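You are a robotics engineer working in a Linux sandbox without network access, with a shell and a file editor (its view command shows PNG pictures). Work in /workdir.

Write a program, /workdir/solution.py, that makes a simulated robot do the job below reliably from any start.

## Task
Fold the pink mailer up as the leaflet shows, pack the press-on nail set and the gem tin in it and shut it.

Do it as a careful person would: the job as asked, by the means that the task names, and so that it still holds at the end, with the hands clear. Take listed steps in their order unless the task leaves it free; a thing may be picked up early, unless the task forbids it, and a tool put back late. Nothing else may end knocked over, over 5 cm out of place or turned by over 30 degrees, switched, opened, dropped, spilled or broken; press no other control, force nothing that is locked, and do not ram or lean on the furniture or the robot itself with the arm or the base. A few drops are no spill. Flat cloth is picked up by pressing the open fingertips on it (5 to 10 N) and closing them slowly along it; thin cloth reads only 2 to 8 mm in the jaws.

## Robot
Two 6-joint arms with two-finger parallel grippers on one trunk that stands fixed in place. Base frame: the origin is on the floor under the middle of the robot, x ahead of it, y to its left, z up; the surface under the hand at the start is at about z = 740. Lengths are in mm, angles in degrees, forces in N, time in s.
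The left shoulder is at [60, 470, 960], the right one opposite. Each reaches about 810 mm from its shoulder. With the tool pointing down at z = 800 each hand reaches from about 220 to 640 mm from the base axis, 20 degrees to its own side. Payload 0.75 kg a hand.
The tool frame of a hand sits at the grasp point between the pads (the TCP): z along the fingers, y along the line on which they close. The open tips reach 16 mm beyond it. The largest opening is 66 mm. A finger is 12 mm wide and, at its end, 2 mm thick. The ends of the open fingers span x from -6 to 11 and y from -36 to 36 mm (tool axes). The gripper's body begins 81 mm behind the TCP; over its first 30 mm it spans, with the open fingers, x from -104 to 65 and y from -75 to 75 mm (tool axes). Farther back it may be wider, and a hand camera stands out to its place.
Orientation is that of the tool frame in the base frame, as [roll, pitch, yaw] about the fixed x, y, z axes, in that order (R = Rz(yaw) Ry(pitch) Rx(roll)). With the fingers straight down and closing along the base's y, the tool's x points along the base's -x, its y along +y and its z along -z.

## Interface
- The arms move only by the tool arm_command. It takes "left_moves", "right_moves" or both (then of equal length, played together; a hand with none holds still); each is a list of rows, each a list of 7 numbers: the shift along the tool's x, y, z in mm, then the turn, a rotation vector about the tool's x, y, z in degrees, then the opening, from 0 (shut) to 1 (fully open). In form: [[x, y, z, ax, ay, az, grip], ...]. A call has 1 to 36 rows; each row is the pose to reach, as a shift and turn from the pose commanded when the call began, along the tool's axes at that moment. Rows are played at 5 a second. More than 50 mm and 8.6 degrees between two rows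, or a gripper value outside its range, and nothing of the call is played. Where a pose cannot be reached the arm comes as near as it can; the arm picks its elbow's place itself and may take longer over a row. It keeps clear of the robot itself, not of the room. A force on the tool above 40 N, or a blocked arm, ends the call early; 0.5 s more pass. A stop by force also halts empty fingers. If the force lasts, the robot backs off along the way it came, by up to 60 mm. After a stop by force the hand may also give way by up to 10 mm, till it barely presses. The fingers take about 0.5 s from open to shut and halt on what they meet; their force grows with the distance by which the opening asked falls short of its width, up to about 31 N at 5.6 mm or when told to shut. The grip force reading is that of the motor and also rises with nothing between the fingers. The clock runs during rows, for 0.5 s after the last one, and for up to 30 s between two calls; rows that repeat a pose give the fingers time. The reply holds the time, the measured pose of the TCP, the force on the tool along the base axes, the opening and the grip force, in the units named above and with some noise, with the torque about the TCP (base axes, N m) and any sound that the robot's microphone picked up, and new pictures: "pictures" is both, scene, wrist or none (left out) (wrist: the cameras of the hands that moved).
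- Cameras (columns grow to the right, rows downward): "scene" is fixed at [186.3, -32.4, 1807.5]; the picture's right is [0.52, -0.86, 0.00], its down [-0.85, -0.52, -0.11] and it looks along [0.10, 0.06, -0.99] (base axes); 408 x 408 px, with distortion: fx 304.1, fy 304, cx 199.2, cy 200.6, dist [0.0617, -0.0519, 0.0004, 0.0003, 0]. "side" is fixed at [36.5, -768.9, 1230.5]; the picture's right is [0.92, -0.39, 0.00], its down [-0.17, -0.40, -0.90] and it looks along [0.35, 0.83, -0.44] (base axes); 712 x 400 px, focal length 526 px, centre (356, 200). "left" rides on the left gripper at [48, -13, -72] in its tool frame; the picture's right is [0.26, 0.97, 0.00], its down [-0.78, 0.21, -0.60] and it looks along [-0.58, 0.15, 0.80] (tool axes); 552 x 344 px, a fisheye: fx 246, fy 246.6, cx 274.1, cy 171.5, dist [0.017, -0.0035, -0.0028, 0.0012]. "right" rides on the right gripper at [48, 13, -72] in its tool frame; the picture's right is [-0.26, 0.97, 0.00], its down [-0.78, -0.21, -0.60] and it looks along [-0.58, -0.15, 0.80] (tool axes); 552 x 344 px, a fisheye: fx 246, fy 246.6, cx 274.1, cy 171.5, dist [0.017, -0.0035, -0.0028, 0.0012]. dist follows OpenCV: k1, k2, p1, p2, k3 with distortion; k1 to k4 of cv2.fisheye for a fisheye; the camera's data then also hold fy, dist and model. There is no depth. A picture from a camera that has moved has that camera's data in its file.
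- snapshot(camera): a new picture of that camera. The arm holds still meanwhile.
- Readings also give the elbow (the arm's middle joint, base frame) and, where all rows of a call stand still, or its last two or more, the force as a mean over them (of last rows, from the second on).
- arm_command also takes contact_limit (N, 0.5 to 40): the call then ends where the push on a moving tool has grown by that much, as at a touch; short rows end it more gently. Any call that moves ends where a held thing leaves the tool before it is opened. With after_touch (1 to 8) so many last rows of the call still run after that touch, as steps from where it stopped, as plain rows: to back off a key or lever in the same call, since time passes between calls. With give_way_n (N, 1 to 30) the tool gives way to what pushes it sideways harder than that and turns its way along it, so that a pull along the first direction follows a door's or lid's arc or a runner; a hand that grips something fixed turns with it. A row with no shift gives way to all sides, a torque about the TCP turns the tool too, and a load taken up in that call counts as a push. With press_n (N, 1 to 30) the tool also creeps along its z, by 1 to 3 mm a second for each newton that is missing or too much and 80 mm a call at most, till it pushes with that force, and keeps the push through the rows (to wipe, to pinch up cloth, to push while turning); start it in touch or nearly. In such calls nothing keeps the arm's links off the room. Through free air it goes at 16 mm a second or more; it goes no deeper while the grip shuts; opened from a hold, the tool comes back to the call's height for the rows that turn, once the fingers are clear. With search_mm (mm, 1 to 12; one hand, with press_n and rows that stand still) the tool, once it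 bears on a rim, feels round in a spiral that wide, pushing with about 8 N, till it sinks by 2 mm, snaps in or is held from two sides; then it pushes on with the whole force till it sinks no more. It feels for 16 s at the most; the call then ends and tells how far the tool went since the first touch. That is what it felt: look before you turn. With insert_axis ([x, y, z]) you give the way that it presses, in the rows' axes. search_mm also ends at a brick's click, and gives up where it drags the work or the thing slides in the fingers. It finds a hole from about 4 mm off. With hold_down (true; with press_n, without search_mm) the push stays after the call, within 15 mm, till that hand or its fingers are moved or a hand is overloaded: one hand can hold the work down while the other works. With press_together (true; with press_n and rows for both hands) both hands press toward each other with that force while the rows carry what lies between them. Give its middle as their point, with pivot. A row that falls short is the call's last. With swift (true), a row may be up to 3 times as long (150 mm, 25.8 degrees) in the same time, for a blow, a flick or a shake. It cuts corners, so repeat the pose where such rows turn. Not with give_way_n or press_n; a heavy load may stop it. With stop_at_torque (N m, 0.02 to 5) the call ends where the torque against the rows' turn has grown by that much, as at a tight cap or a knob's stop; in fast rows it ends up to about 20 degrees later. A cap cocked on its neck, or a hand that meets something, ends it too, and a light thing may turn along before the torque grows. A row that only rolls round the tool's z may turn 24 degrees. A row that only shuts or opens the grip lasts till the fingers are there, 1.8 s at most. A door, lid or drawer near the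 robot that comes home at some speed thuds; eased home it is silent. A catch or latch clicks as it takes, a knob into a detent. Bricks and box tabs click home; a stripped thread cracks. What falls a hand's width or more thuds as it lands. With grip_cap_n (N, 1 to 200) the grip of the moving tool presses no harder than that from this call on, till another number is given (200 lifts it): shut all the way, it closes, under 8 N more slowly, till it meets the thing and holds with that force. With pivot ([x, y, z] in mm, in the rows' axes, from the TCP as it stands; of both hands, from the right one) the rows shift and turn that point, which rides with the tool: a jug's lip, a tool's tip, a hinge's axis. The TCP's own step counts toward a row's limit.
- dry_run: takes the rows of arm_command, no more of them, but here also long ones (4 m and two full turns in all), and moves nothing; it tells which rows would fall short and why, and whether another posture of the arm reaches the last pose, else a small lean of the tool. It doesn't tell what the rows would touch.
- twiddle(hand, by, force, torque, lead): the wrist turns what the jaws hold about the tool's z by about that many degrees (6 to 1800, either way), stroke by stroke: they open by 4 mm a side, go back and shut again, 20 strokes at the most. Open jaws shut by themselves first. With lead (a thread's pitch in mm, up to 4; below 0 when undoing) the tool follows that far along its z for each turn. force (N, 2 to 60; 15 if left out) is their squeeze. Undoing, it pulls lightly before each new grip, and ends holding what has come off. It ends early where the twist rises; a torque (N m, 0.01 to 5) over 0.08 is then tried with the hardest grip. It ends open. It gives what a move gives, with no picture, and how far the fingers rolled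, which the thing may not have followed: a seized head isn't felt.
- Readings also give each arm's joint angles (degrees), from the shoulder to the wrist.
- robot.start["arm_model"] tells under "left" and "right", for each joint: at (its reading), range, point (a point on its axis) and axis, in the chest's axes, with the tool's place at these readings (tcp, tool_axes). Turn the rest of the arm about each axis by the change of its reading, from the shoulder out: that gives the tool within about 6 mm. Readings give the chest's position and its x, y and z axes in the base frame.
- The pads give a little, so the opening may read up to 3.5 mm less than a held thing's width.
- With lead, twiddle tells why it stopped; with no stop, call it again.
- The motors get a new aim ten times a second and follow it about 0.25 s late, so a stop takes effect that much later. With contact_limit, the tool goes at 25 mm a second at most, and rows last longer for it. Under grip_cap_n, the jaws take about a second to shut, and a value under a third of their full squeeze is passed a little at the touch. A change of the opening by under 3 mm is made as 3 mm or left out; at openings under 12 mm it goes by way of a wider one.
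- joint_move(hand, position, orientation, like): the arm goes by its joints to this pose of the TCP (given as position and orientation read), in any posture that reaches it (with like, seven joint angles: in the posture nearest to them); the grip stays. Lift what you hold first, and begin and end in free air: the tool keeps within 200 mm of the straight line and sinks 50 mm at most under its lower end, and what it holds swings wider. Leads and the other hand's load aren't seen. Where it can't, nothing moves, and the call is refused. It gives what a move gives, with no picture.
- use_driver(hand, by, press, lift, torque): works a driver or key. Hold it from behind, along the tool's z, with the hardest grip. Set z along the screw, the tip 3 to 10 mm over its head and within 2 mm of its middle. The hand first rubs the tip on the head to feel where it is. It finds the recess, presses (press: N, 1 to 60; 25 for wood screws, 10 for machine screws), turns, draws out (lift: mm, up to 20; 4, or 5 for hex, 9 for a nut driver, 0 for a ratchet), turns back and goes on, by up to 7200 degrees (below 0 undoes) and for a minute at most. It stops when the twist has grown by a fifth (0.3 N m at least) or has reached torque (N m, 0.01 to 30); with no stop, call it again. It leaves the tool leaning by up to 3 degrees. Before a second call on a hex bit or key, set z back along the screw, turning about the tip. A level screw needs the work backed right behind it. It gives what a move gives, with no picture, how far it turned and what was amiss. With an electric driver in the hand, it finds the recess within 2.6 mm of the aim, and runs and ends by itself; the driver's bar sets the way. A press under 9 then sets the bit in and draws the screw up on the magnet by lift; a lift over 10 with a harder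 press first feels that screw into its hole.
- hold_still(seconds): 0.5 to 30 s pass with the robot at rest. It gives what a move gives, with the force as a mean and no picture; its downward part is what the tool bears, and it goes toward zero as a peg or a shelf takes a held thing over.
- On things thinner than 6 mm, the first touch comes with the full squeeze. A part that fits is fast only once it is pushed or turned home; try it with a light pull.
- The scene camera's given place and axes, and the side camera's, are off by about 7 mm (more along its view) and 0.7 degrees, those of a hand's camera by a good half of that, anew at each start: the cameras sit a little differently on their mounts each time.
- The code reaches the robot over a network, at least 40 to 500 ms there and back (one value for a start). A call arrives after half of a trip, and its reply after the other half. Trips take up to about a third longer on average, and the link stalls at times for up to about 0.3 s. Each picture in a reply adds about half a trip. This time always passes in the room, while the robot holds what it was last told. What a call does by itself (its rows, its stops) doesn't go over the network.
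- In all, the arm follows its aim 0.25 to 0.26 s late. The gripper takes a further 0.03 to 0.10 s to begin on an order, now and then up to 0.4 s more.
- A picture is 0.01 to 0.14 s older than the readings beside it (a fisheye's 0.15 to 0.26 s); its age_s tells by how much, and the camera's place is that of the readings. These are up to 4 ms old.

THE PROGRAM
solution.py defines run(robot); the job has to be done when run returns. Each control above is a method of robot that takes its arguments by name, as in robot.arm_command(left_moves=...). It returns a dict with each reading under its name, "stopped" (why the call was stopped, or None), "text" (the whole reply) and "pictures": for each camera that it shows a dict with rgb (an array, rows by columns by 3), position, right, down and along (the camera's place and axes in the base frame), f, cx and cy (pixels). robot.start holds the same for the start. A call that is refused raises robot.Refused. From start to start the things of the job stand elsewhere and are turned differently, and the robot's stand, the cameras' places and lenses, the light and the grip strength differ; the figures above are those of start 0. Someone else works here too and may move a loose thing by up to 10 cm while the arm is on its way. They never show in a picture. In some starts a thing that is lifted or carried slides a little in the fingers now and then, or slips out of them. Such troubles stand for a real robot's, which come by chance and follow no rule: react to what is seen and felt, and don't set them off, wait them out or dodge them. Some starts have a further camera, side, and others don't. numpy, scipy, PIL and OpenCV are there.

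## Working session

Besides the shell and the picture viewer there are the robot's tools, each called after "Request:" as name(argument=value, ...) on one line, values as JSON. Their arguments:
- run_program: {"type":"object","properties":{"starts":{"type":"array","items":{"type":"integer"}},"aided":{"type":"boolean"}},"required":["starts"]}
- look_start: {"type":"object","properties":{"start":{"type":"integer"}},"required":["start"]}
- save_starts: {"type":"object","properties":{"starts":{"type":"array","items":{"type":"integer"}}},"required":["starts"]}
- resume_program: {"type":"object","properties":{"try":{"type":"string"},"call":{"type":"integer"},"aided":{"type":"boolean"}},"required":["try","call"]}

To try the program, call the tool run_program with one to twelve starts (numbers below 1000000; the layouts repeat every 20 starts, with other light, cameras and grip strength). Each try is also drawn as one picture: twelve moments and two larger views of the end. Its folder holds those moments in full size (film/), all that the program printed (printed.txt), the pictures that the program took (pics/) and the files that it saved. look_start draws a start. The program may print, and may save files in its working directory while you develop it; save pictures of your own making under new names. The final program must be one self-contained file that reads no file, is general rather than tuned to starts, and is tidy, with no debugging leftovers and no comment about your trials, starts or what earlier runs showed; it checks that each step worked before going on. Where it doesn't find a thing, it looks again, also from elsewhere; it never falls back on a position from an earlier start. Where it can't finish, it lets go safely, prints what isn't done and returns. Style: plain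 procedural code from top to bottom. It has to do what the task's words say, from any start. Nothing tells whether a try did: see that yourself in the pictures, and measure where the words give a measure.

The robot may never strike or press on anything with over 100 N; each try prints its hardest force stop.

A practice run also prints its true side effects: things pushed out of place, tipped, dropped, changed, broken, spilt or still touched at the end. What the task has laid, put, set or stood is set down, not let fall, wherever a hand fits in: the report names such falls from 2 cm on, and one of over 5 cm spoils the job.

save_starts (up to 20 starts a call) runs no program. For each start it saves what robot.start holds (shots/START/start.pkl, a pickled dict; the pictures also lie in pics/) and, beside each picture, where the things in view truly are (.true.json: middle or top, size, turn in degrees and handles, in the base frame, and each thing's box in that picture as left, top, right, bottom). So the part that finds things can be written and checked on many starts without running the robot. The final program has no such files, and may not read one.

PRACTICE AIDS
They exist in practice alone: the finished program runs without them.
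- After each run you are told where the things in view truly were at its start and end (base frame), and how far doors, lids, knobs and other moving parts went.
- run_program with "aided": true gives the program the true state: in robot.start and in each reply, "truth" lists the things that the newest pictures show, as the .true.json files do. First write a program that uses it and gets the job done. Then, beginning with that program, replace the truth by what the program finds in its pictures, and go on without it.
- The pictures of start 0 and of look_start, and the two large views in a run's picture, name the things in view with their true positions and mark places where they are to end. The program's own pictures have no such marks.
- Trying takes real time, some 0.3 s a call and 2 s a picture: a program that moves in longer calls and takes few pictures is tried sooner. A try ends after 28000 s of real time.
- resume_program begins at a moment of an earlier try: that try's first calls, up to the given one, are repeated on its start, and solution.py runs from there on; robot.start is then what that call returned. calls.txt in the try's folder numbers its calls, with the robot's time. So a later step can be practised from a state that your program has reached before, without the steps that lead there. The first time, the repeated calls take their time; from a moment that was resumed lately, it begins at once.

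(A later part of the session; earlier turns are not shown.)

```bash
cd /workdir && wc -l src/*.py dev.py && cat src/a_core.py src/c_move.py
```

```text
  212 src/a_core.py
  223 src/b_see.py
  198 src/c_move.py
  124 src/d_prep.py
  130 src/e_items.py
  462 src/f_fold.py
   60 src/g_run.py
   93 dev.py
 1502 total
"""Folds the pink mailer as its leaflet shows, packs the nail set and the gem tin in it and shuts it.

Lengths are in mm, angles in degrees and forces in N. The mailer's frame has its origin under the middle of its
floor, x toward the lid, y to the left and z up. One hand holds the card down while the other folds; as the card
springs back, each crease is bent well past its final angle.
"""
import itertools
import re

import cv2
import numpy as np
from scipy.linalg import block_diag
from scipy.ndimage import map_coordinates
from scipy.spatial.transform import Rotation

TABLE = 740
HANDS = ('left', 'right')
OTHER = {'left': 'right', 'right': 'left'}
SIDE = {'left': 1, 'right': -1}
TRIES = 4
S = {}


class Stopped(Exception):
    """A move was cut short."""


class Unfinished(Exception):
    """A part of the job can't be done."""


# ---------------------------------------------------------------- geometry

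def V(*values):
    return np.array(values, float)


def cs(angle):
    return np.cos(np.radians(angle)), np.sin(np.radians(angle))


def Rx(angle):
    c, s = cs(angle)
    return np.array([[1, 0, 0], [0, c, -s], [0, s, c]])


def Ry(angle):
    c, s = cs(angle)
    return np.array([[c, 0, s], [0, 1, 0], [-s, 0, c]])


def Rz(angle):
    c, s = cs(angle)
    return np.array([[c, -s, 0], [s, c, 0], [0, 0, 1]])


def turn(vector):
    return cv2.Rodrigues(np.radians(V(*vector)))[0]


def turn_between(R0, R1):
    return Rotation.from_matrix(R0.T @ R1).as_rotvec(degrees=True)


def ramp(x, *knots):
    """The broken line through the (x, value) knots, at x."""
    return np.interp(x, *zip(*knots))


def sweep(first, last, step):
    return np.linspace(first, last, int(abs(last - first) / step) + 2)


# ---------------------------------------------------------------- the arms

TIPS = V(4, 0, 18)                                  # the point between the fingertips, in the tool's frame
STIFFNESS = V(85, 265, 227, 78, 60, 15)             # N m per radian at each joint
FRICTION = V(0.3, 0.6, 0.45, 0.25, 0.25, 0.3)       # how far each joint trails its command
SAG = V(0, -0.25, 0.15, 0, 0, 0)
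MIDDLE = V(380, 0, TABLE)


def shoulder(hand):
    return V(60, 470 * SIDE[hand], 960.2)


def chain(hand, q):
    """The tool's place and turn, and a point on each joint's axis and those axes."""
    s, base = -SIDE[hand], shoulder(hand)
    waist = Rz(s * q[0])
    upper = waist @ Ry(q[1])
    lower = upper @ Ry(q[2])
    rolled = lower @ Rz(s * q[3])
    R = rolled @ Ry(q[4]) @ Rz(s * q[5])
    elbow = base + upper @ V(59.55, 0, 300)
    wrist = elbow + lower[:, 2] * 300
    axes = [V(0, 0, s), waist[:, 1], waist[:, 1], s * lower[:, 2], rolled[:, 1], s * R[:, 2]]
    return wrist + R[:, 2] * 199.75, R, np.array([base, base, elbow, wrist, wrist, wrist]), np.array(axes)


def joints(hand, p, R):
    s, w = -SIDE[hand], p - R[:, 2] * 199.75 - shoulder(hand)
    upper, crank = np.hypot(59.55, 300), np.arctan2(59.55, 300)
    bend = np.arccos(np.clip((w @ w - upper ** 2 - 300 ** 2) / (600 * upper), -1, 1))
    rise = np.arctan2(np.hypot(w[0], w[1]), w[2]) - np.arctan2(300 * np.sin(bend), upper + 300 * np.cos(bend))
    waist = np.arctan2(w[1], w[0])
    M = (Rz(np.degrees(waist)) @ Ry(np.degrees(rise + bend))).T @ R
    return np.degrees([s * waist, rise - crank, bend + crank, s * np.arctan2(M[1, 2], M[0, 2]),
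                       np.arccos(np.clip(M[2, 2], -1, 1)), s * np.arctan2(M[2, 1], -M[2, 0])])


def errors(fit, camera):
    """A camera's turn and shift on its mount, then its arm's turn and shift as a whole and the joints' offsets."""
    return V(*[fit[camera, i] for i in range(18)])


def true_pose(hand, q, fit):
    e = errors(fit, hand)
    p, R = chain(hand, q + e[12:])[:2]
    B = turn(e[6:9])
    return B @ (p - MIDDLE) + MIDDLE + e[9:12], B @ R


def joints_for(hand, aim):
    """The joint readings at which the fingertips are truly where the aim says; the roll stays within its range."""
    e = errors(S['fit'], hand)
    B = turn(e[6:9])
    q = joints(hand, B.T @ (aim['p'] - aim['R'] @ TIPS - MIDDLE - e[9:12]) + MIDDLE, B.T @ aim['R'])
    q[5] = (q[5] + 172) % 360 - 172
    return np.clip(q - e[12:], -172, 172)


def read_pose(hand):
    reply = S['reply']
    return V(*reply[hand + '_position']), Rotation.from_euler('xyz', reply[hand + '_orientation'], True).as_matrix()


# ---------------------------------------------------------------- the mailer

def mirrored(points):
    return [(x, -y) for x, y in points[::-1]]


def blank_panels():
    """For each panel of the flat blank: its parent, a point on its crease, the crease's axis and its outline."""
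    across = {'floor': (None, 0, 0, [(-51.5, 88.3), (51.5, 88.3)]),
              'front': ('floor', -51.5, 1, [(-102, 3), (-111, 13), (-111, 84), (-51.5, 84)]),
              'back': ('floor', 51.5, -1, [(51.5, 84), (110.7, 84)]),
              'lid': ('back', 110.7, -1, [(110.7, 77), (210, 77)]),
              'tuck': ('lid', 210, -1, [(210, 72.5), (243, 72.5), (254, 69), (260.5, 60), (263, 50)])}
    ear = [(55, 85), (107.5, 85), (107.5, 108), (93, 133), (55, 133)]
    along = {'front ear': ('front', 85, [(-x, y) for x, y in ear[::-1]]),
             'back ear': ('back', 85, ear),
             'outer wall': ('floor', 88.3, [(-52.5, 88.3), (52.5, 88.3), (52.5, 147.2), (-52.5, 147.2)]),
             'wall top': ('outer wall', 147.2, [(-50, 147.2), (50, 147.2), (50, 154.1), (-50, 154.1)]),
             'inner wall': ('wall top', 154.1, [(-48.5, 154.1), (48.5, 154.1), (45.5, 212), (-45.5, 212)]),
             'wing': ('lid', 77, [(112, 77), (202, 77), (201, 82), (184.5, 127.5), (160, 127.5), (151, 125.3),
                                  (133, 112.5), (123.5, 103), (113, 82)])}
    panels = {name: (parent, V(x, 0, 1.5), V(0, way, 0), (half + mirrored(half))[::-1])
              for name, (parent, x, way, half) in across.items()}
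    for hand, (name, (parent, y, outline)) in itertools.product(HANDS, along.items()):
        s = SIDE[hand]
        panels[f'{hand} {name}'] = (parent if parent in across else f'{hand} {parent}', V(0, s * y, 1.5), V(s, 0, 0),
                                    outline if s > 0 else mirrored(outline))
    return panels


def blank_edges():
    """Points along the panels' outlines: where they lie, the way out of the panel, and the panel's number."""
    rows = []
    for number, (_, _, _, outline) in enumerate(PANELS.values()):
        for a, b in zip(np.array(outline), np.roll(outline, -1, 0)):
            length = np.linalg.norm(b - a)
            for u in np.linspace(0, 1, int(length / 6) + 1, endpoint=False):
                rows.append([*(a + (b - a) * u), 1.5, (b - a)[1] / length, (a - b)[0] / length, 0, number, u > 0])
    rows = np.array(rows)
    return rows[:, :3], rows[:, 3:6], rows[:, 6].astype(int), rows[:, 7] > 0


PANELS = blank_panels()
EDGE, EDGE_OUT, EDGE_PANEL, EDGE_STRAIGHT = blank_edges()
UPRIGHT = {'front': 90, 'back': 90}


def frames(folds):
    """The turn and shift that take each panel from the flat blank to its place at these fold angles."""
    found = {}
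    for name, (parent, crease, axis, _) in PANELS.items():
        R0, t0 = found.get(parent, (np.eye(3), np.zeros(3)))
        R = turn(axis * folds.get(name, 0))
        found[name] = R0 @ R, R0 @ (crease - R @ crease) + t0
    return found


def on(name, folds, point):
    """Where a point of the flat blank comes to lie with its panel, and the panel's inward normal."""
    R, t = frames(folds)[name]
    return R @ V(*point) + t, R[:, 2]


def placing(fit):
    return Rz(fit['yaw']), V(fit['x'], fit['y'], TABLE)


def outline(fit):
    """The edge points in the base frame, with the way out of their panel and its normal."""
    MR, Mt = placing(fit)
    R, t = (np.array(part) for part in zip(*frames(fit).values()))
    R, t = (MR @ R)[EDGE_PANEL], (t @ MR.T + Mt)[EDGE_PANEL]
    return np.einsum('nij,nj->ni', R, EDGE) + t, np.einsum('nij,nj->ni', R, EDGE_OUT), R[:, :, 2]


# ---------------------------------------------------------------- moving

def lean(hand, tilt, spin, heading=90):
    """The tool's turn with the fingers leaning inward from the hand's side. At spin 0 the camera is nearest to
    the robot, at 90 it is on the outside."""
    c, s = cs(-SIDE[hand] * heading)
    return turn(tilt * V(s, -c, 0)) @ Rz(-SIDE[hand] * spin) @ Ry(180)


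def aim_at(p, R, gap=0, force=(0, 0, 0)):
    """An aim in the base frame: the point between the fingertips, the tool's turn, the opening and the push."""
    return {'p': V(*p), 'R': R, 'gap': gap, 'force': V(*force), 'finger': 0, 'rows': 0, 'stuck': False}


def at(p, R, gap=0, force=(0, 0, 0), finger=(0, 0, 0)):
    """An aim in the mailer's frame. With finger, p is the tip of the finger that lies that way."""
    MR, Mt = placing(S['fit'])
    which = np.sign(R[:, 1] @ finger)
    return dict(aim_at(MR @ (V(*p) - R[:, 1] * which * gap / 2) + Mt, MR @ R, gap, MR @ V(*force)), finger=which)


def shifted(aim, x=0, y=0, z=0):
    return aim_at(aim['p'] + Rz(S['fit']['yaw']) @ V(x, y, z), aim['R'], aim['gap'])


def backed(aim, distance):
    return aim_at(aim['p'] - aim['R'][:, 2] * distance, aim['R'], aim['gap'])


def slowly(aim, rows):
    return dict(aim, rows=rows)


def tip_height(hand):
    p, R = true_pose(hand, joints(hand, *read_pose(hand)), S['fit'])
    return (p + R @ (TIPS + V(0, S['aim'][hand]['finger'] * S['reply'][hand + '_opening'] / 2, 0)))[2] - TABLE


def adopt(hand):
    """Takes the hand's measured pose as its aim."""
    S['joints'][hand] = joints(hand, *read_pose(hand))
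    p, R = true_pose(hand, S['joints'][hand], S['fit'])
    S['aim'][hand] = aim_at(p + R @ TIPS, R, S['aim'][hand]['gap'])


def split(hand, aims, step, swing):
    """The way through the aims, one aim a row."""
    a, way = S['aim'][hand], []
    for b in aims:
        rotation = turn_between(a['R'], b['R'])
        needs = np.linalg.norm([(b['p'] - a['p']) / step, rotation / swing, (b['force'] - a['force']) / 3], axis=1)
        for u in np.linspace(0, 1, (b['rows'] or int(needs.max()) + 1) + 1)[1:]:
            way.append(dict(b, R=a['R'] @ turn(rotation * u),
                            **{key: a[key] + (b[key] - a[key]) * u for key in ('p', 'gap', 'force')}))
        a = b
    return way


def command(hand, aim):
    """The pose to command, beyond the aim by the joints' friction and by what they yield to the push."""
    q = joints_for(hand, aim)
    if not aim['stuck']:
        S['drag'][hand] = np.clip(S['drag'][hand] + (q - S['joints'][hand]) / 0.4, -1, 1)
    S['joints'][hand], S['aim'][hand] = q, aim
    p, R, points, axes = chain(hand, q)
    touch = p + R @ (TIPS + V(0, aim['finger'] * aim['gap'] / 2, 0))
    torque = np.sum(axes * np.cross((touch - points) / 1000, aim['force']), 1)
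    return (*chain(hand, q + S['drag'][hand] * FRICTION + SAG + np.degrees(torque / STIFFNESS))[:2], aim['gap'])


def bridge(a, b):
    """Rows from the poses a to the poses b, each within the limits of a row."""
    rotation = {hand: turn_between(a[hand][1], b[hand][1]) for hand in HANDS}
    count = max(max(np.linalg.norm(b[hand][0] - a[hand][0]) / 49, np.linalg.norm(rotation[hand]) / 8.4)
                for hand in HANDS)
    return [{hand: (a[hand][0] + (b[hand][0] - a[hand][0]) * u, a[hand][1] @ turn(rotation[hand] * u), b[hand][2])
             for hand in HANDS} for u in np.linspace(0, 1, int(count) + 2)[1:]]


def row_to(hand, p, R, gap):
    p0, R0 = S['told'][hand]
    return [*map(float, [*R0.T @ (p - p0), *turn_between(R0, R), np.clip(gap / 66, 0, 1)])]


def note(reply):
    S['reply'] = reply
    S['clicks'] += reply['text'].count('heard: click')
    return reply


def go(plans, step=30, swing=7, carrying=False, **options):
    """Takes each hand in plans through its list of aims; the other keeps its place and its push."""
    ways = {hand: split(hand, plans.get(hand, [slowly(S['aim'][hand], 1)]), step, swing) for hand in HANDS}
    path = [{hand: command(hand, way[min(i, len(way) - 1)]) for hand, way in ways.items()}
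            for i in range(max(map(len, ways.values())))]
    cuts = 0
    while path:
        rows, sources = [], []
        for i, poses in enumerate(path):
            rows += bridge(rows[-1] if rows else S['told'], poses)
            sources += [i] * (len(rows) - len(sources))
        moves = {hand + '_moves': [row_to(hand, *row[hand]) for row in rows[:36]] for hand in HANDS
                 if hand in plans or np.linalg.norm(rows[:36][-1][hand][0] - S['told'][hand][0]) > 0.2}
        reply = note(S['robot'].arm_command(pictures='none', **moves, **options))
        # card that slides out of a pinch counts as a lost load
        cut = re.search(r'out of reach.*?row (\d+)', reply['text']) \
            or not carrying and re.search(r'row (\d+).*left the tool', reply['stopped'] or '')
        played = int(cut[1]) if cut else min(len(rows), 36)
        for hand in HANDS:
            if reply['stopped'] or hand + ' hand out of reach' in reply['text']:
                S['told'][hand] = read_pose(hand)
                S['adrift'].add(hand)
            elif hand + '_moves' in moves:
                S['told'][hand] = rows[played - 1][hand][:2]
        cuts += bool(cut)
        if cuts > 8 or reply['stopped'] and not cut:
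            for hand in HANDS:
                adopt(hand)
            raise Stopped(reply['stopped'] or 'out of reach')
        path = path[sources[played - 1] + 1 if cut or played == len(rows) else sources[played]:]


def anchor(hand):
    """After a call that was cut short, finds the arm's commanded pose anew from where the arm comes to rest."""
    if hand in S['adrift']:
        S['adrift'].remove(hand)
        home = S['aim'][hand]
        for share, way in ((1, V(1, 1, 1)), (1, V(1, 1, 1)), (1 / 2, V(-1, -1, -1)), (1 / 3, V(1, -1, 1)), (1 / 4, V(-1, 1, -1))):
            move(hand, [shifted(home, *15 * way), slowly(home, 3)])
            (p, R), (p0, R0), told = read_pose(hand), chain(hand, S['joints'][hand])[:2], S['told'][hand]
            S['told'][hand] = told[0] + share * (p - p0), told[1] @ turn(share * turn_between(R0, R))


def move(hand, aims, step=30, **options):
    go({hand: aims}, step, **options)


def dwell(seconds):
    note(S['robot'].hold_still(seconds=seconds))


def against(hand, aims, step, share):
    """Moves one hand while the holding hand bears a share of its sideways push."""
    holding = S['aim'][OTHER[hand]]
    way = [slowly(aim, 1) for aim in split(hand, aims, step, 6)]
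    counter = [dict(holding, force=holding['force'] * V(0, 0, 1) - share * aim['force'] * V(1, 1, 0), rows=1)
               for aim in way]
    go({hand: way, OTHER[hand]: counter})


def in_mailer(place):
    return (place[:2] - (fold('x'), fold('y'))) @ Rz(fold('yaw'))[:2, :2]


def route(hand, goal, height):
    """Up to height, across with the joints turning evenly, and down to the goal. Once the lid stands, the hand
    turns only beside the mailer."""
    def ends(aim):
        above = shifted(aim, z=max(0, TABLE + height - aim['p'][2]))
        out = max(0, 200 - in_mailer(aim['p'])[1] * SIDE[hand]) * (fold('back') > 60)
        return above, shifted(above, y=out * SIDE[hand])

    (up, a), (down, b) = ends(S['aim'][hand]), ends(goal)
    qa, qb = joints_for(hand, a), joints_for(hand, b)
    way = [up, a]
    for u in np.linspace(0, 1, int(abs(qb - qa).max() / 7.5) + 2)[1:-1]:
        R = true_pose(hand, qa + (qb - qa) * u, S['fit'])[1]
        way.append(aim_at(a['p'] + (b['p'] - a['p']) * u, R, a['gap'] + (b['gap'] - a['gap']) * u))
    return way + [b, down, goal]


def travel(hand, goal, height, **options):
    go({hand: route(hand, goal, height)}, 45, 8.2, **options)


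def outpost(hand):
    """The place beside the mailer from which a hand looks at it."""
    R = Rz(np.clip(fold('yaw'), -10, 10))
    return aim_at(placing(S['fit'])[1] + R @ V(0, 240 * SIDE[hand], 135), R @ lean(hand, 15, 90), 66)


def look(*hands, ahead=0, **expected):
    """Measures the mailer with the scene camera and from these hands' outposts."""
    expected = {name.replace('_', ' '): angle for name, angle in expected.items()}
    for extra in (0, 40, -40):
        if hands:
            go({hand: route(hand, shifted(outpost(hand), ahead + extra, 0, abs(extra)), 100) for hand in hands}, 45, 8.2)
        for hand in hands:
            anchor(hand)
        if measure([take(camera) for camera in ('scene', *hands)], expected):
            return
    raise Unfinished('the mailer is not to be seen')


def fold(name):
    return S['fit'].get(name, 0)
```

```bash
cd /workdir && cat src/f_fold.py
```

```text
# ---------------------------------------------------------------- holding the mailer down

def hold(hand, aim, push, height=110):
    travel(hand, shifted(aim, -10 * (fold('back') > 60), 0, 22), height)
    move(hand, [aim, dict(aim, force=V(0, 0, -push))], 10)
    if abs(TABLE + tip_height(hand) - aim['p'][2]) > 10:
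        raise Stopped('the holding hand missed its place')


def release(hand, out=0, up=60):
    aim, x = S['aim'][hand], -10 * (fold('back') > 60)
    move(hand, [slowly(shifted(aim), 4), shifted(aim, x, 0, 20), shifted(aim, x, out * SIDE[hand], up)], 20)


def hold_card(hand, x, y, R, push):
    hold(hand, at((x, y * SIDE[hand], 4), R), push)


def hold_floor(hand):
    hold_card(hand, 15, 32, lean(hand, 30, 0), 22)


def look_level(holder, **expected):
    """Looks with the floor held down, as the half-creased blank may rock over onto its lid."""
    hold_floor(holder)
    look(OTHER[holder], **expected)
    release(holder, 60)


def hold_inside(hand):
    hold_card(hand, 10, 28, Ry(-16) @ lean(hand, 17, 180), 22)


def hold_flap(hand):
    hold_card(hand, -22, 136, lean(hand, 42, 0), 22)


def over_wall(hand, tilt):
    return Ry(-19) @ lean(hand, tilt, 180)


def on_wall(hand, z, gap):
    """Both fingers laid across the top of the side wall."""
    R = lean(hand, 61, 82, 82)
    return at(V(0, 85 * SIDE[hand], z) - R @ V(9.3, 0, -15), R, gap)


def catch_edge(hand, edge, push, lift, attempt, height):
    """Sets a fingertip on the table beside an edge, presses its pad on the edge and starts it upward."""
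    out = 7 + 2 * attempt
    travel(hand, edge(0, out=out, up=14), height)
    move(hand, [edge(0, out=out, up=-5, lift=-7)], 4)
    level = tip_height(hand)
    against(hand, [dict(edge(0, push=push + 1, up=level - 2, lift=-2), rows=6, stuck=True),
                   slowly(edge(0, push=push, up=level + 4, lift=lift), 9)], 6, 0.5)
    return level


# ---------------------------------------------------------------- the front and the back wall

def lever_up(hand, attempt):
    """Lifts the blank by its front edge about the back crease."""
    def edge(angle, out=0, push=0, up=0, lift=0):
        p = V(51.5, 30 * SIDE[hand], 1.5 + up) + Ry(angle) @ V(-162.5 - out, 0, -0.5)
        return at(p, Ry(-9) @ lean(hand, 0, -90), 66, Ry(angle) @ V(push, 0, lift), (-1, 0, 0))

    push = 10 + attempt
    level = catch_edge(hand, edge, push, 1.5, attempt, 60)
    against(hand, [edge(angle, 0, push, level, 1.5) for angle in [*range(3, 30, 2), *range(32, 54, 3)]], 9, 0.5)
    against(hand, [edge(44, 0, 4), edge(36, 0, 2), edge(28), edge(22, 20), edge(28, 25)], 12, 0.5)


def slant():
    """The angle of the back wall and the lid, taken as one flat board."""
    return fold('back') + 0.6 * fold('lid')


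def behind_lid(hand, back, front=0, off=0, push=0, reach=170, way=1):
    """Shut fingers behind the lid, or with way -1 before it, reach from the back crease; front turns it all about
    the front crease."""
    total = front + back
    depth = way * (ramp(total, (10, 25.5), (50, 17.5), (90, 11.5), (120, 6.5), (135, 2.5)) + off) - 1.5
    p, normal = on('back', {'back': back}, (51.5 + reach, SIDE[hand] * ramp(total, (100, 58), (130, 50)), -depth))
    crease = PANELS['front'][1]
    R = lean(hand, ramp(total, (20, 57), (60, 62), (100, 62), (135, 30)), 90, 90 + way * ramp(total, (50, 0), (120, 12)))
    return at(crease + Ry(-front) @ (p - crease), R, 0, Ry(-front) @ normal * push * way)


def get_behind_lid(hand, way=1):
    aim = behind_lid(hand, slant() - way * 0.07 * fold('back'), off=4, way=way)
    travel(hand, shifted(aim, y=85 * SIDE[hand]), 100)
    move(hand, [aim], 15)


def leave_lid(hand, aims):
    move(hand, aims + [shifted(aims[-1], y=100 * SIDE[hand])], 25)


def behind_front(hand, angle, push=0, force=0, out=0):
    """The near fingertip's pad behind the front wall."""
    back = ramp(angle, (50, 12), (140, 10))
    R, t = frames({'front': angle})['front']
    edge = R @ V(-111, SIDE[hand] * ramp(angle, (50, 30), (110, 45)), 0) + t
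    down = Ry(-back) @ V(0, 0, -1) if angle < 90 - back else R[:, 0]
    return at(edge + down * ramp(angle, (30, 7.5), (60, 13.5), (140, 13.5), (152, 10)) - V(out, 0, 0),
              Ry(-back) @ lean(hand, ramp(angle, (40, 0), (110, 22)), -90), ramp(angle, (70, 66), (100, 40)),
              R @ V(push, 0, force), (-1, 0, 0))


def bear_down(hand, push, top):
    """Goes on bending a wall that lies far over, as far as top or a safe force, and lets the crease set."""
    for angle in range(149, top + 1, 3):
        against(hand, [slowly(push(angle), 2)], 6, 0.5)
        if np.linalg.norm(S['reply'][hand + '_force']) > 30:
            break
    dwell(12)
    return angle


def push_front(hand, top):
    """Bends the front wall toward top and lets it spring back."""
    def push(angle):
        force = ramp(angle, (10, 1), (14, 3), (140, 3.5), (146, 4), (152, 8), (164, 10)) if top > 120 else 1
        return behind_front(hand, angle, ramp(angle, (25, 6), (55, 0)), force)

    first = max(10, fold('front') - 4)
    travel(hand, behind_front(hand, first, out=14), 110)
    against(hand, [slowly(push(first), 5), *map(push, sweep(first, min(top, 146), 4))], 6, 0.5)
    if top > 146:
        top = bear_down(hand, push, top)
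    last = behind_front(hand, 70, out=12)
    against(hand, [behind_front(hand, angle) for angle in sweep(top - 12, 75, 10)] + [last, shifted(last, z=50)], 15, 0.5)


def overbend_back(hand, top):
    """Bends the back wall over the floor, the fingers moving down the lid toward the crease."""
    def push(angle):
        reach = ramp(angle, (110, 170), (120, 160), (128, 120), (134, 85), (138, 68), (146, 64))
        aim = behind_lid(hand, angle, push=max(160 / reach, ramp(angle, (138, 0), (146, 9), (153, 12), (160, 13))),
                         reach=reach)
        return dict(aim, force=aim['force'] - Rz(fold('yaw')) @ V(2 * (angle > 140), 0, 0))

    get_behind_lid(hand)
    move(hand, [push(angle) for angle in [*sweep(fold('back'), 110, 7), 120, 128, 134, 138]], 17)
    move(hand, [push(146)], 6)
    bear_down(hand, push, top)
    leave_lid(hand, [behind_lid(hand, angle, reach=reach) for angle, reach in
                     ((150, 64), (138, 68), (128, 120), (118, 160), (100, 170), (75, 170))])


def start_creases(lid_hand):
    """Bends both cross creases a little, so that a finger gets under the lid and under the front wall."""
    front_hand = OTHER[lid_hand]
    for attempt in attempts(lambda: fold('back') > 10, 'the back crease does not bend'):
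        hold_card(lid_hand, 78, 30, lean(lid_hand, 28, 0), 22)
        look(front_hand)
        lever_up(front_hand, attempt)
        release(lid_hand, 60)
        look_level(lid_hand, back=16, front=0)
    for attempt in attempts(lambda: fold('front') > 8, 'the front crease does not bend'):
        hold_card(front_hand, -78, 30, Ry(-8) @ lean(front_hand, 25, 90), 20)
        look(lid_hand)
        back, top = fold('back'), 58 + 6 * attempt
        get_behind_lid(lid_hand)
        move(lid_hand, [behind_lid(lid_hand, back, angle, push=1) for angle in sweep(4, top, 4)], 20)
        leave_lid(lid_hand, [behind_lid(lid_hand, back, angle) for angle in sweep(top - 8, 6, 8)])
        release(front_hand, 60)
        look_level(lid_hand, back=18, front=14)


def raise_front(hand):
    hold_floor(OTHER[hand])
    look(hand)
    for attempt in attempts(lambda: fold('front') > 91, 'the front wall does not stay up', lambda: fold('front') > 80):
        push_front(hand, 164 + 3 * attempt)
        look(hand, front=89, left_front_ear=-20, right_front_ear=-20)
    release(OTHER[hand], 60, 100)


def raise_back(hand):
    holder = OTHER[hand]
    for _ in attempts(lambda: fold('back') > 33, 'the back wall does not rise'):
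        hold_card(holder, -8, 30, Ry(-8) @ lean(holder, 22, 180), 20)
        look(hand)
        get_behind_lid(hand)
        move(hand, [behind_lid(hand, angle, push=1) for angle in sweep(fold('back'), 106, 6)], 20)
        leave_lid(hand, [behind_lid(hand, angle) for angle in sweep(96, 36, 8)])
        look(hand, back=44, lid=3)
        release(holder, 0, 100)
    hold_flap(holder)
    look(hand)
    for attempt in attempts(lambda: fold('back') > 90, 'the back wall does not stay up', lambda: fold('back') > 80):
        overbend_back(hand, 155 + 3 * attempt)
        look(hand, back=92, front=72, left_back_ear=-30, right_back_ear=-30)
    release(holder, 60)


def nudge_lid(hand, beyond):
    way = 1 if slant() < 89 else -1
    top = 89 + way * beyond
    get_behind_lid(hand, way)
    move(hand, [behind_lid(hand, angle, push=0.5, way=way) for angle in sweep(slant() - way * 4, top, 3)], 20)
    leave_lid(hand, [behind_lid(hand, top - way * 7, way=way)])


def stand_upright(hand):
    """Rights the front and the back wall. If they lean out, the ears block the side walls; if the lid leans in,
    its wings do."""
    if fold('front') > 88 and 87.3 < slant() < 91:
        return
    hold_flap(OTHER[hand])
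    look(hand)
    for attempt in attempts(lambda: fold('front') > 88, 'the front wall leans out', lambda: fold('front') > 84):
        push_front(hand, 96 + 2 * attempt)
        look(hand, front=89)
    for attempt in attempts(lambda: 87.3 < slant() < 91, 'the back wall is not upright', lambda: 85 < slant() < 92):
        nudge_lid(hand, 1 + attempt)
        look(hand, back=89, lid=0)
    release(OTHER[hand], 60)


# ---------------------------------------------------------------- the ears and the side walls

def behind_ear(hand, wall, angle, off=0, push=0):
    """Shut fingers on the outside of an ear. They start low, or the wall would lean in and jam the ear's corner."""
    way = 1 if wall == 'back' else -1
    heading = 90 + way * ramp(angle, (-40, 8), (0, 6), (60, -4), (165, -18), (178, -23))
    R = lean(hand, ramp(angle, (30, 46), (80, 55), (115, 55), (150, 48)), 90 + 90 * way, heading)
    depth = ramp(angle, (-40, 21), (0, 11), (30, 7), (60, 5), (90, 3), (120, 4), (165, 5)) + off
    point = way * ramp(angle, (30, 65), (70, 78), (110, 78), (150, 66)), 122 * SIDE[hand], -depth
    p, normal = on(f'{hand} {wall} ear', {wall: max(fold(wall), 80), f'{hand} {wall} ear': angle}, point)
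    return at((*p[:2], max(p[2], 14)), R, 0, normal * push)


def fold_ears(hand):
    hold_inside(OTHER[hand])
    look(hand)
    for wall in ('back', 'front'):
        name = f'{hand} {wall} ear'
        for _ in attempts(lambda: fold(name) > 75, f'the {name} does not stay in'):
            first = np.clip(fold(name) - 3, -40, -10)
            start = behind_ear(hand, wall, first, ramp(fold(wall), (55, 30), (80, 8)))
            travel(hand, backed(start, 45), 90)
            move(hand, [start], 15)
            move(hand, [behind_ear(hand, wall, angle, push=1.1) for angle in sweep(first, 165, 9)]
                 + [slowly(behind_ear(hand, wall, 180, push=2), 3)])
            dwell(4)
            aims = [behind_ear(hand, wall, angle) for angle in range(165, 80, -15)]
            move(hand, aims + [backed(aims[-1], 60)])
            look(hand, ahead=55 if wall == 'front' else -55, **{name: 96, wall: 72})
    release(OTHER[hand], 0, 110)
    look(*HANDS)


def lift_flap(hand, attempt):
    """Picks a side flap off the table by its edge, kinking it in the middle, and bends it up to stay raised."""
    s = SIDE[hand]

    def finger(y, z, gap=50, force=(0, -1, 0)):
        R = Ry(-ramp(y, (130, 10), (195, 0))) @ lean(hand, 9, 180)
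        return at((ramp(y, (110, -12), (183, -24)), s * y, z), R, gap, V(1, s, 1) * force, (0, s, 0))

    def edge(angle, out=0, push=0, up=0, lift=0):
        c, n = cs(angle)
        return finger(150.6 + (61.4 + out) * c, 1 + (61.4 + out) * n + up, 66, Rx(angle) @ V(0, -push, lift))

    push = 9 + attempt
    level = catch_edge(hand, edge, push, 1, attempt, 90)
    against(hand, [edge(angle, 0, push * ramp(angle, (30, 1), (50, 0.6)), level, 1) for angle in range(8, 51, 6)], 7, 0.5)
    arc = [(178, 44), (165, 49), (152, 58), (138, 71), (123, 85), (108, 95), (95, 100)]
    against(hand, [finger(*point) for point in arc], 12, 0.5)
    move(hand, [finger(y, z, force=0) for y, z in ((130, 95), (170, 72), (212, 60), (212, 140))])


def roll_over(hand):
    """Stands the raised flap up, folds it over the ears and pinches its inner wall against the outer one."""
    s = SIDE[hand]
    outer, top, inner = (f'{hand} {name}' for name in ('outer wall', 'wall top', 'inner wall'))

    def behind(angle, push=1, out=0):
        c, n = cs(angle)
        p = V(0, s * (88.3 + 124 * c), 124 * n) + Rx(-12 * s) @ V(0, s * (13 + out), -24)
        return at(p, over_wall(hand, 12), 0, V(0, -s * n, c) * push)

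    def upon(bend):
        folds = {outer: 91, top: min(bend, 88), inner: max(0, bend - 88)}
        p, normal = on(inner, folds, (2, s * 190.1, -ramp(bend, (0, 7), (40, 3), (90, 1), (130, 0))))
        gap = bend * 50 / 60 if bend < 60 else min(66, 90 - s * p[1] + ramp(bend, (90, 10), (130, 4)))
        return at(p, over_wall(hand, ramp(bend, (0, 12), (60, 6))), gap, 1.5 * normal, (0, -s, 0))

    def pinch(y, z, gap, push=0):
        return at((7, s * y, z), over_wall(hand, ramp(y, (52, 5), (78, 0))), gap, (0, 0, -push), (0, -s, 0))

    first = min(45, fold(outer))
    travel(hand, behind(first, 0, 10), 135)
    move(hand, [behind(angle) for angle in sweep(first, 90, 9)])
    move(hand, [upon(bend) for bend in (10, 20, 30, 40, 50, 60, 75, 90, 100, 110, 120)]
         + [pinch(48, 35, 45), pinch(52, 12, 39)], 10)
    move(hand, [slowly(pinch(90 - gap, 15, gap), 2) for gap in (32, 25, 18, 12, 7, 7)])
    move(hand, [slowly(pinch(83, 10, 7, 13), 6)])
    dwell(4)
    opened = dict(pinch(85, 14, 0), gap=60)
    move(hand, [slowly(pinch(83, 12, 7), 2), slowly(opened, 5)])
    move(hand, [shifted(opened, z=95), shifted(opened, 0, 110 * s, 105)])


def settle(**folds):
    """Takes folds that are locked out of the measuring."""
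    folds = {name.replace('_', ' '): angle for name, angle in folds.items()}
    S['fit'].update(folds)
    S['bent'] = [name for name in S['bent'] if name not in folds]


def fold_side(hand):
    """Makes one double side wall and presses its tab home."""
    holder = OTHER[hand]
    outer, top, inner = (f'{hand} {name}' for name in ('outer wall', 'wall top', 'inner wall'))
    second = fold(f'{holder} outer wall') > 80
    if not second and fold(outer) < 80:
        stand_upright(hand)
    if fold(outer) < 22:
        hold_inside(holder)
        look(hand)
        for attempt in attempts(lambda: fold(outer) > 22, f'the {hand} flap does not rise'):
            lift_flap(hand, attempt)
            look(hand, **{outer: 34, top: 20})
        release(holder, 0, 130)
    if second:
        hold(holder, on_wall(holder, 61.5, 40), 12, 120)
    else:
        hold(holder, at((10, -88 * SIDE[hand], 4), over_wall(holder, -1), 66), 20, 120)
    look(hand)
    clicks = S['clicks']
    for _ in attempts(lambda: fold(outer) > 80, f'the {hand} wall does not stay folded'):
        roll_over(hand)
        look(hand, **{outer: 90, top: 85, inner: 94})
    for attempt in range(TRIES):
        hold(hand, on_wall(hand, 61.5, 40), 13 + 4 * attempt, 120)
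        release(hand, 60, 50)
        if S['clicks'] > clicks:
            break
    release(holder, 0, 90)
    look(*HANDS, **{outer: 90, top: 93, inner: 86})
    if fold(outer) < 80:
        raise Stopped(f'the {hand} wall sprang open')
    settle(**{outer: 90, top: 93, inner: 86, f'{hand} front ear': 90, f'{hand} back ear': 90})


# ---------------------------------------------------------------- the lid

def flank_on(name, folds, point, overhang, R, off):
    """Where the near fingertip is when its finger lies behind a panel that reaches overhang up the finger."""
    p, normal = on(name, folds, (*point, 0))
    which = -np.sign(R[0, 1])
    depth = max(normal @ R @ V(x, y, -up) for up in (0, overhang) for y in (0, which * (4 + 0.375 * up))
                for x in (-5 - 0.49 * up, 5 + 0.29 * up))
    return p - normal * (depth + off), normal


def bend_against_lid(hand, bend, top, away):
    """Folds a flap of the lid to top, closing the fingers on it and the lid, and lets it spring back."""
    start = bend(0, off=8)
    travel(hand, backed(start, away), 120)
    move(hand, [start], 15)
    against(hand, [bend(angle, True) for angle in [*sweep(0, top, 11), top]], 10, 0.95)
    dwell(6)
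    last = bend(0.5 * top, off=12)
    against(hand, [bend(angle) for angle in sweep(top - 18, 0.53 * top, 18)] + [last, backed(last, away + 10)], 20, 0.95)


def fold_tuck(hand):
    holder = OTHER[hand]

    def bend(angle, pushing=False, off=0):
        back = ramp(angle, (0, 5), (30, 26), (60, 38), (90, 34), (135, 12))
        reach = ramp(angle, (40, 35), (90, 40))
        R = Ry(-back) @ lean(hand, ramp(angle, (0, 36), (50, 15), (90, 15), (135, 30)), 90)
        p, normal = flank_on('tuck', dict(UPRIGHT, tuck=angle), (210 + reach, -22 * SIDE[hand]), (53 - reach) * 1.25, R, off)
        p[0] -= pushing * ramp(angle, (0, 0), (20, 6), (60, 6), (100, 0))
        gap = np.clip((55 - p[0]) / cs(back)[0], 0, 66) * ramp(angle, (30, 0), (70, 1))
        return at(p, R, gap, pushing * normal * ramp(angle, (0, 1), (10, 5), (110, 5), (130, 2)), (-1, 0, 0))

    pinch = at((51.5, 48 * SIDE[holder], 124), lean(holder, 72, -90), 40)
    travel(holder, backed(pinch, 110), 120)
    move(holder, [pinch, slowly(dict(pinch, gap=0), 5)], 15)
    look(hand)
    for attempt in attempts(lambda: fold('tuck') > 62, 'the tuck flap does not stay folded'):
        bend_against_lid(hand, bend, 135 + 4 * attempt, 50)
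        move(hand, [shifted(S['aim'][hand], y=190 * SIDE[hand])])
        look(hand, tuck=74, lid=0)
    move(holder, [slowly(pinch, 3), backed(pinch, 140)], 20)
    look(*HANDS)


def fold_wing(hand):
    holder, name = OTHER[hand], hand + ' wing'

    def bend(angle, pushing=False, off=0):
        heading = ramp(angle, (0, 88), (30, 68), (60, 60), (90, 64), (130, 84))
        reach = ramp(angle, (40, 31), (120, 37))
        R = lean(hand, 58, -90, heading)
        p, normal = flank_on(name, {**UPRIGHT, name: angle}, (155.7, SIDE[hand] * (77 + reach)), (50 - reach) * 1.15, R, off)
        p[0] -= pushing * ramp(angle, (0, 0), (20, 5), (60, 4), (100, 0))
        gap = np.clip((55 - p[0]) / cs(heading)[1], 0, 66) * ramp(angle, (30, 0), (70, 1))
        return at(p, R, gap, pushing * normal * ramp(angle, (0, 1), (10, 3), (110, 3), (130, 0)), (-1, 0, 0))

    R = lean(holder, 58, -90)
    rest = at(V(-14, 87 * SIDE[holder], 61.5) - R @ V(-10.9, 0, -12), R, 44)
    travel(holder, shifted(rest, 0, 80 * SIDE[holder], 25), 90)
    hold(holder, rest, 18, 0)
    look(hand)
    for attempt in attempts(lambda: fold(name) > 78, f'the {name} does not stay folded'):
        bend_against_lid(hand, bend, 158 + 3 * attempt, 80)
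        look(hand, **{name: 86, 'lid': 0})
    release(holder, 100, 40)
    look(*HANDS)


def close_lid(hand):
    """Takes the lid's front edge between the fingertips, leads the tuck flap in and presses the lid down."""
    def lead(lid, tuck, push=0, off=0, wider=0):
        folds = dict(UPRIGHT, lid=lid, tuck=tuck)
        back = Ry(-ramp(lid, (0, 10), (66, 28)))
        across, down, along = back[:, 0], -back[:, 2], frames(folds)['lid'][0][:, 0]
        near, edge = on('tuck', folds, (239, 0, -1 - off))[0], on('lid', folds, (210, 0, 0))[0]
        far = edge + along * ((near - edge) @ down) / (along @ down)
        gap = max((far - near) @ across, (edge - near) @ across) + off
        return at(near + across * gap, back @ lean(hand, ramp(lid, (0, 25), (40, 12)), 90), min(66, gap + wider),
                  (0, 0, -push), (1, 0, 0))

    def press(lid, push):
        p, normal = on('lid', dict(UPRIGHT, lid=lid), (186.7, 0, -1))
        return at(p, Ry(-28) @ lean(hand, 12, 90), 66, normal * push, (1, 0, 0))

    first = np.clip(fold('lid'), 0, 78)
    start = lead(first, fold('tuck'), off=8) if first < 65 else backed(press(first, 0), 10)
    travel(hand, backed(start, 45), 200 - first)
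    move(hand, [start], 15)
    if first < 65:
        squeeze = ((0, 80, 2), (0.2, 92, 5), (0.5, 104, 3), (0.7, 110, 2), (1, 113, 1))
        move(hand, [lead(first + share * max(0, 25 - first / 2), tuck, push) for share, tuck, push in squeeze]
             + [lead(lid, 113, 1) for lid in (35, 45, 53, 60) if lid > 25 + first / 2]
             + [lead(66, 110, 2), lead(70, 107, 3), slowly(lead(72, 105, 4, wider=12), 3),
                slowly(lead(76, 102, 3, wider=30), 4)], 8)
    move(hand, [press(80, 2), press(85, 2), press(90, 3), slowly(press(91, 10), 4)], 7)
    dwell(3)
    release(hand, 60)


def shut(hand):
    holder = OTHER[hand]
    hold(holder, at((-15, 81.5 * SIDE[holder], 62), lean(holder, 50, 0)), 15, 90)
    look(hand)
    for _ in attempts(lambda: fold('lid') > 85, 'the lid does not stay shut'):
        close_lid(hand)
        look(hand, lid=90, tuck=89, left_wing=91, right_wing=91)
    release(holder, 60)
    look(*HANDS)
    if fold('lid') < 85:
        raise Stopped('the lid sprang open')
```

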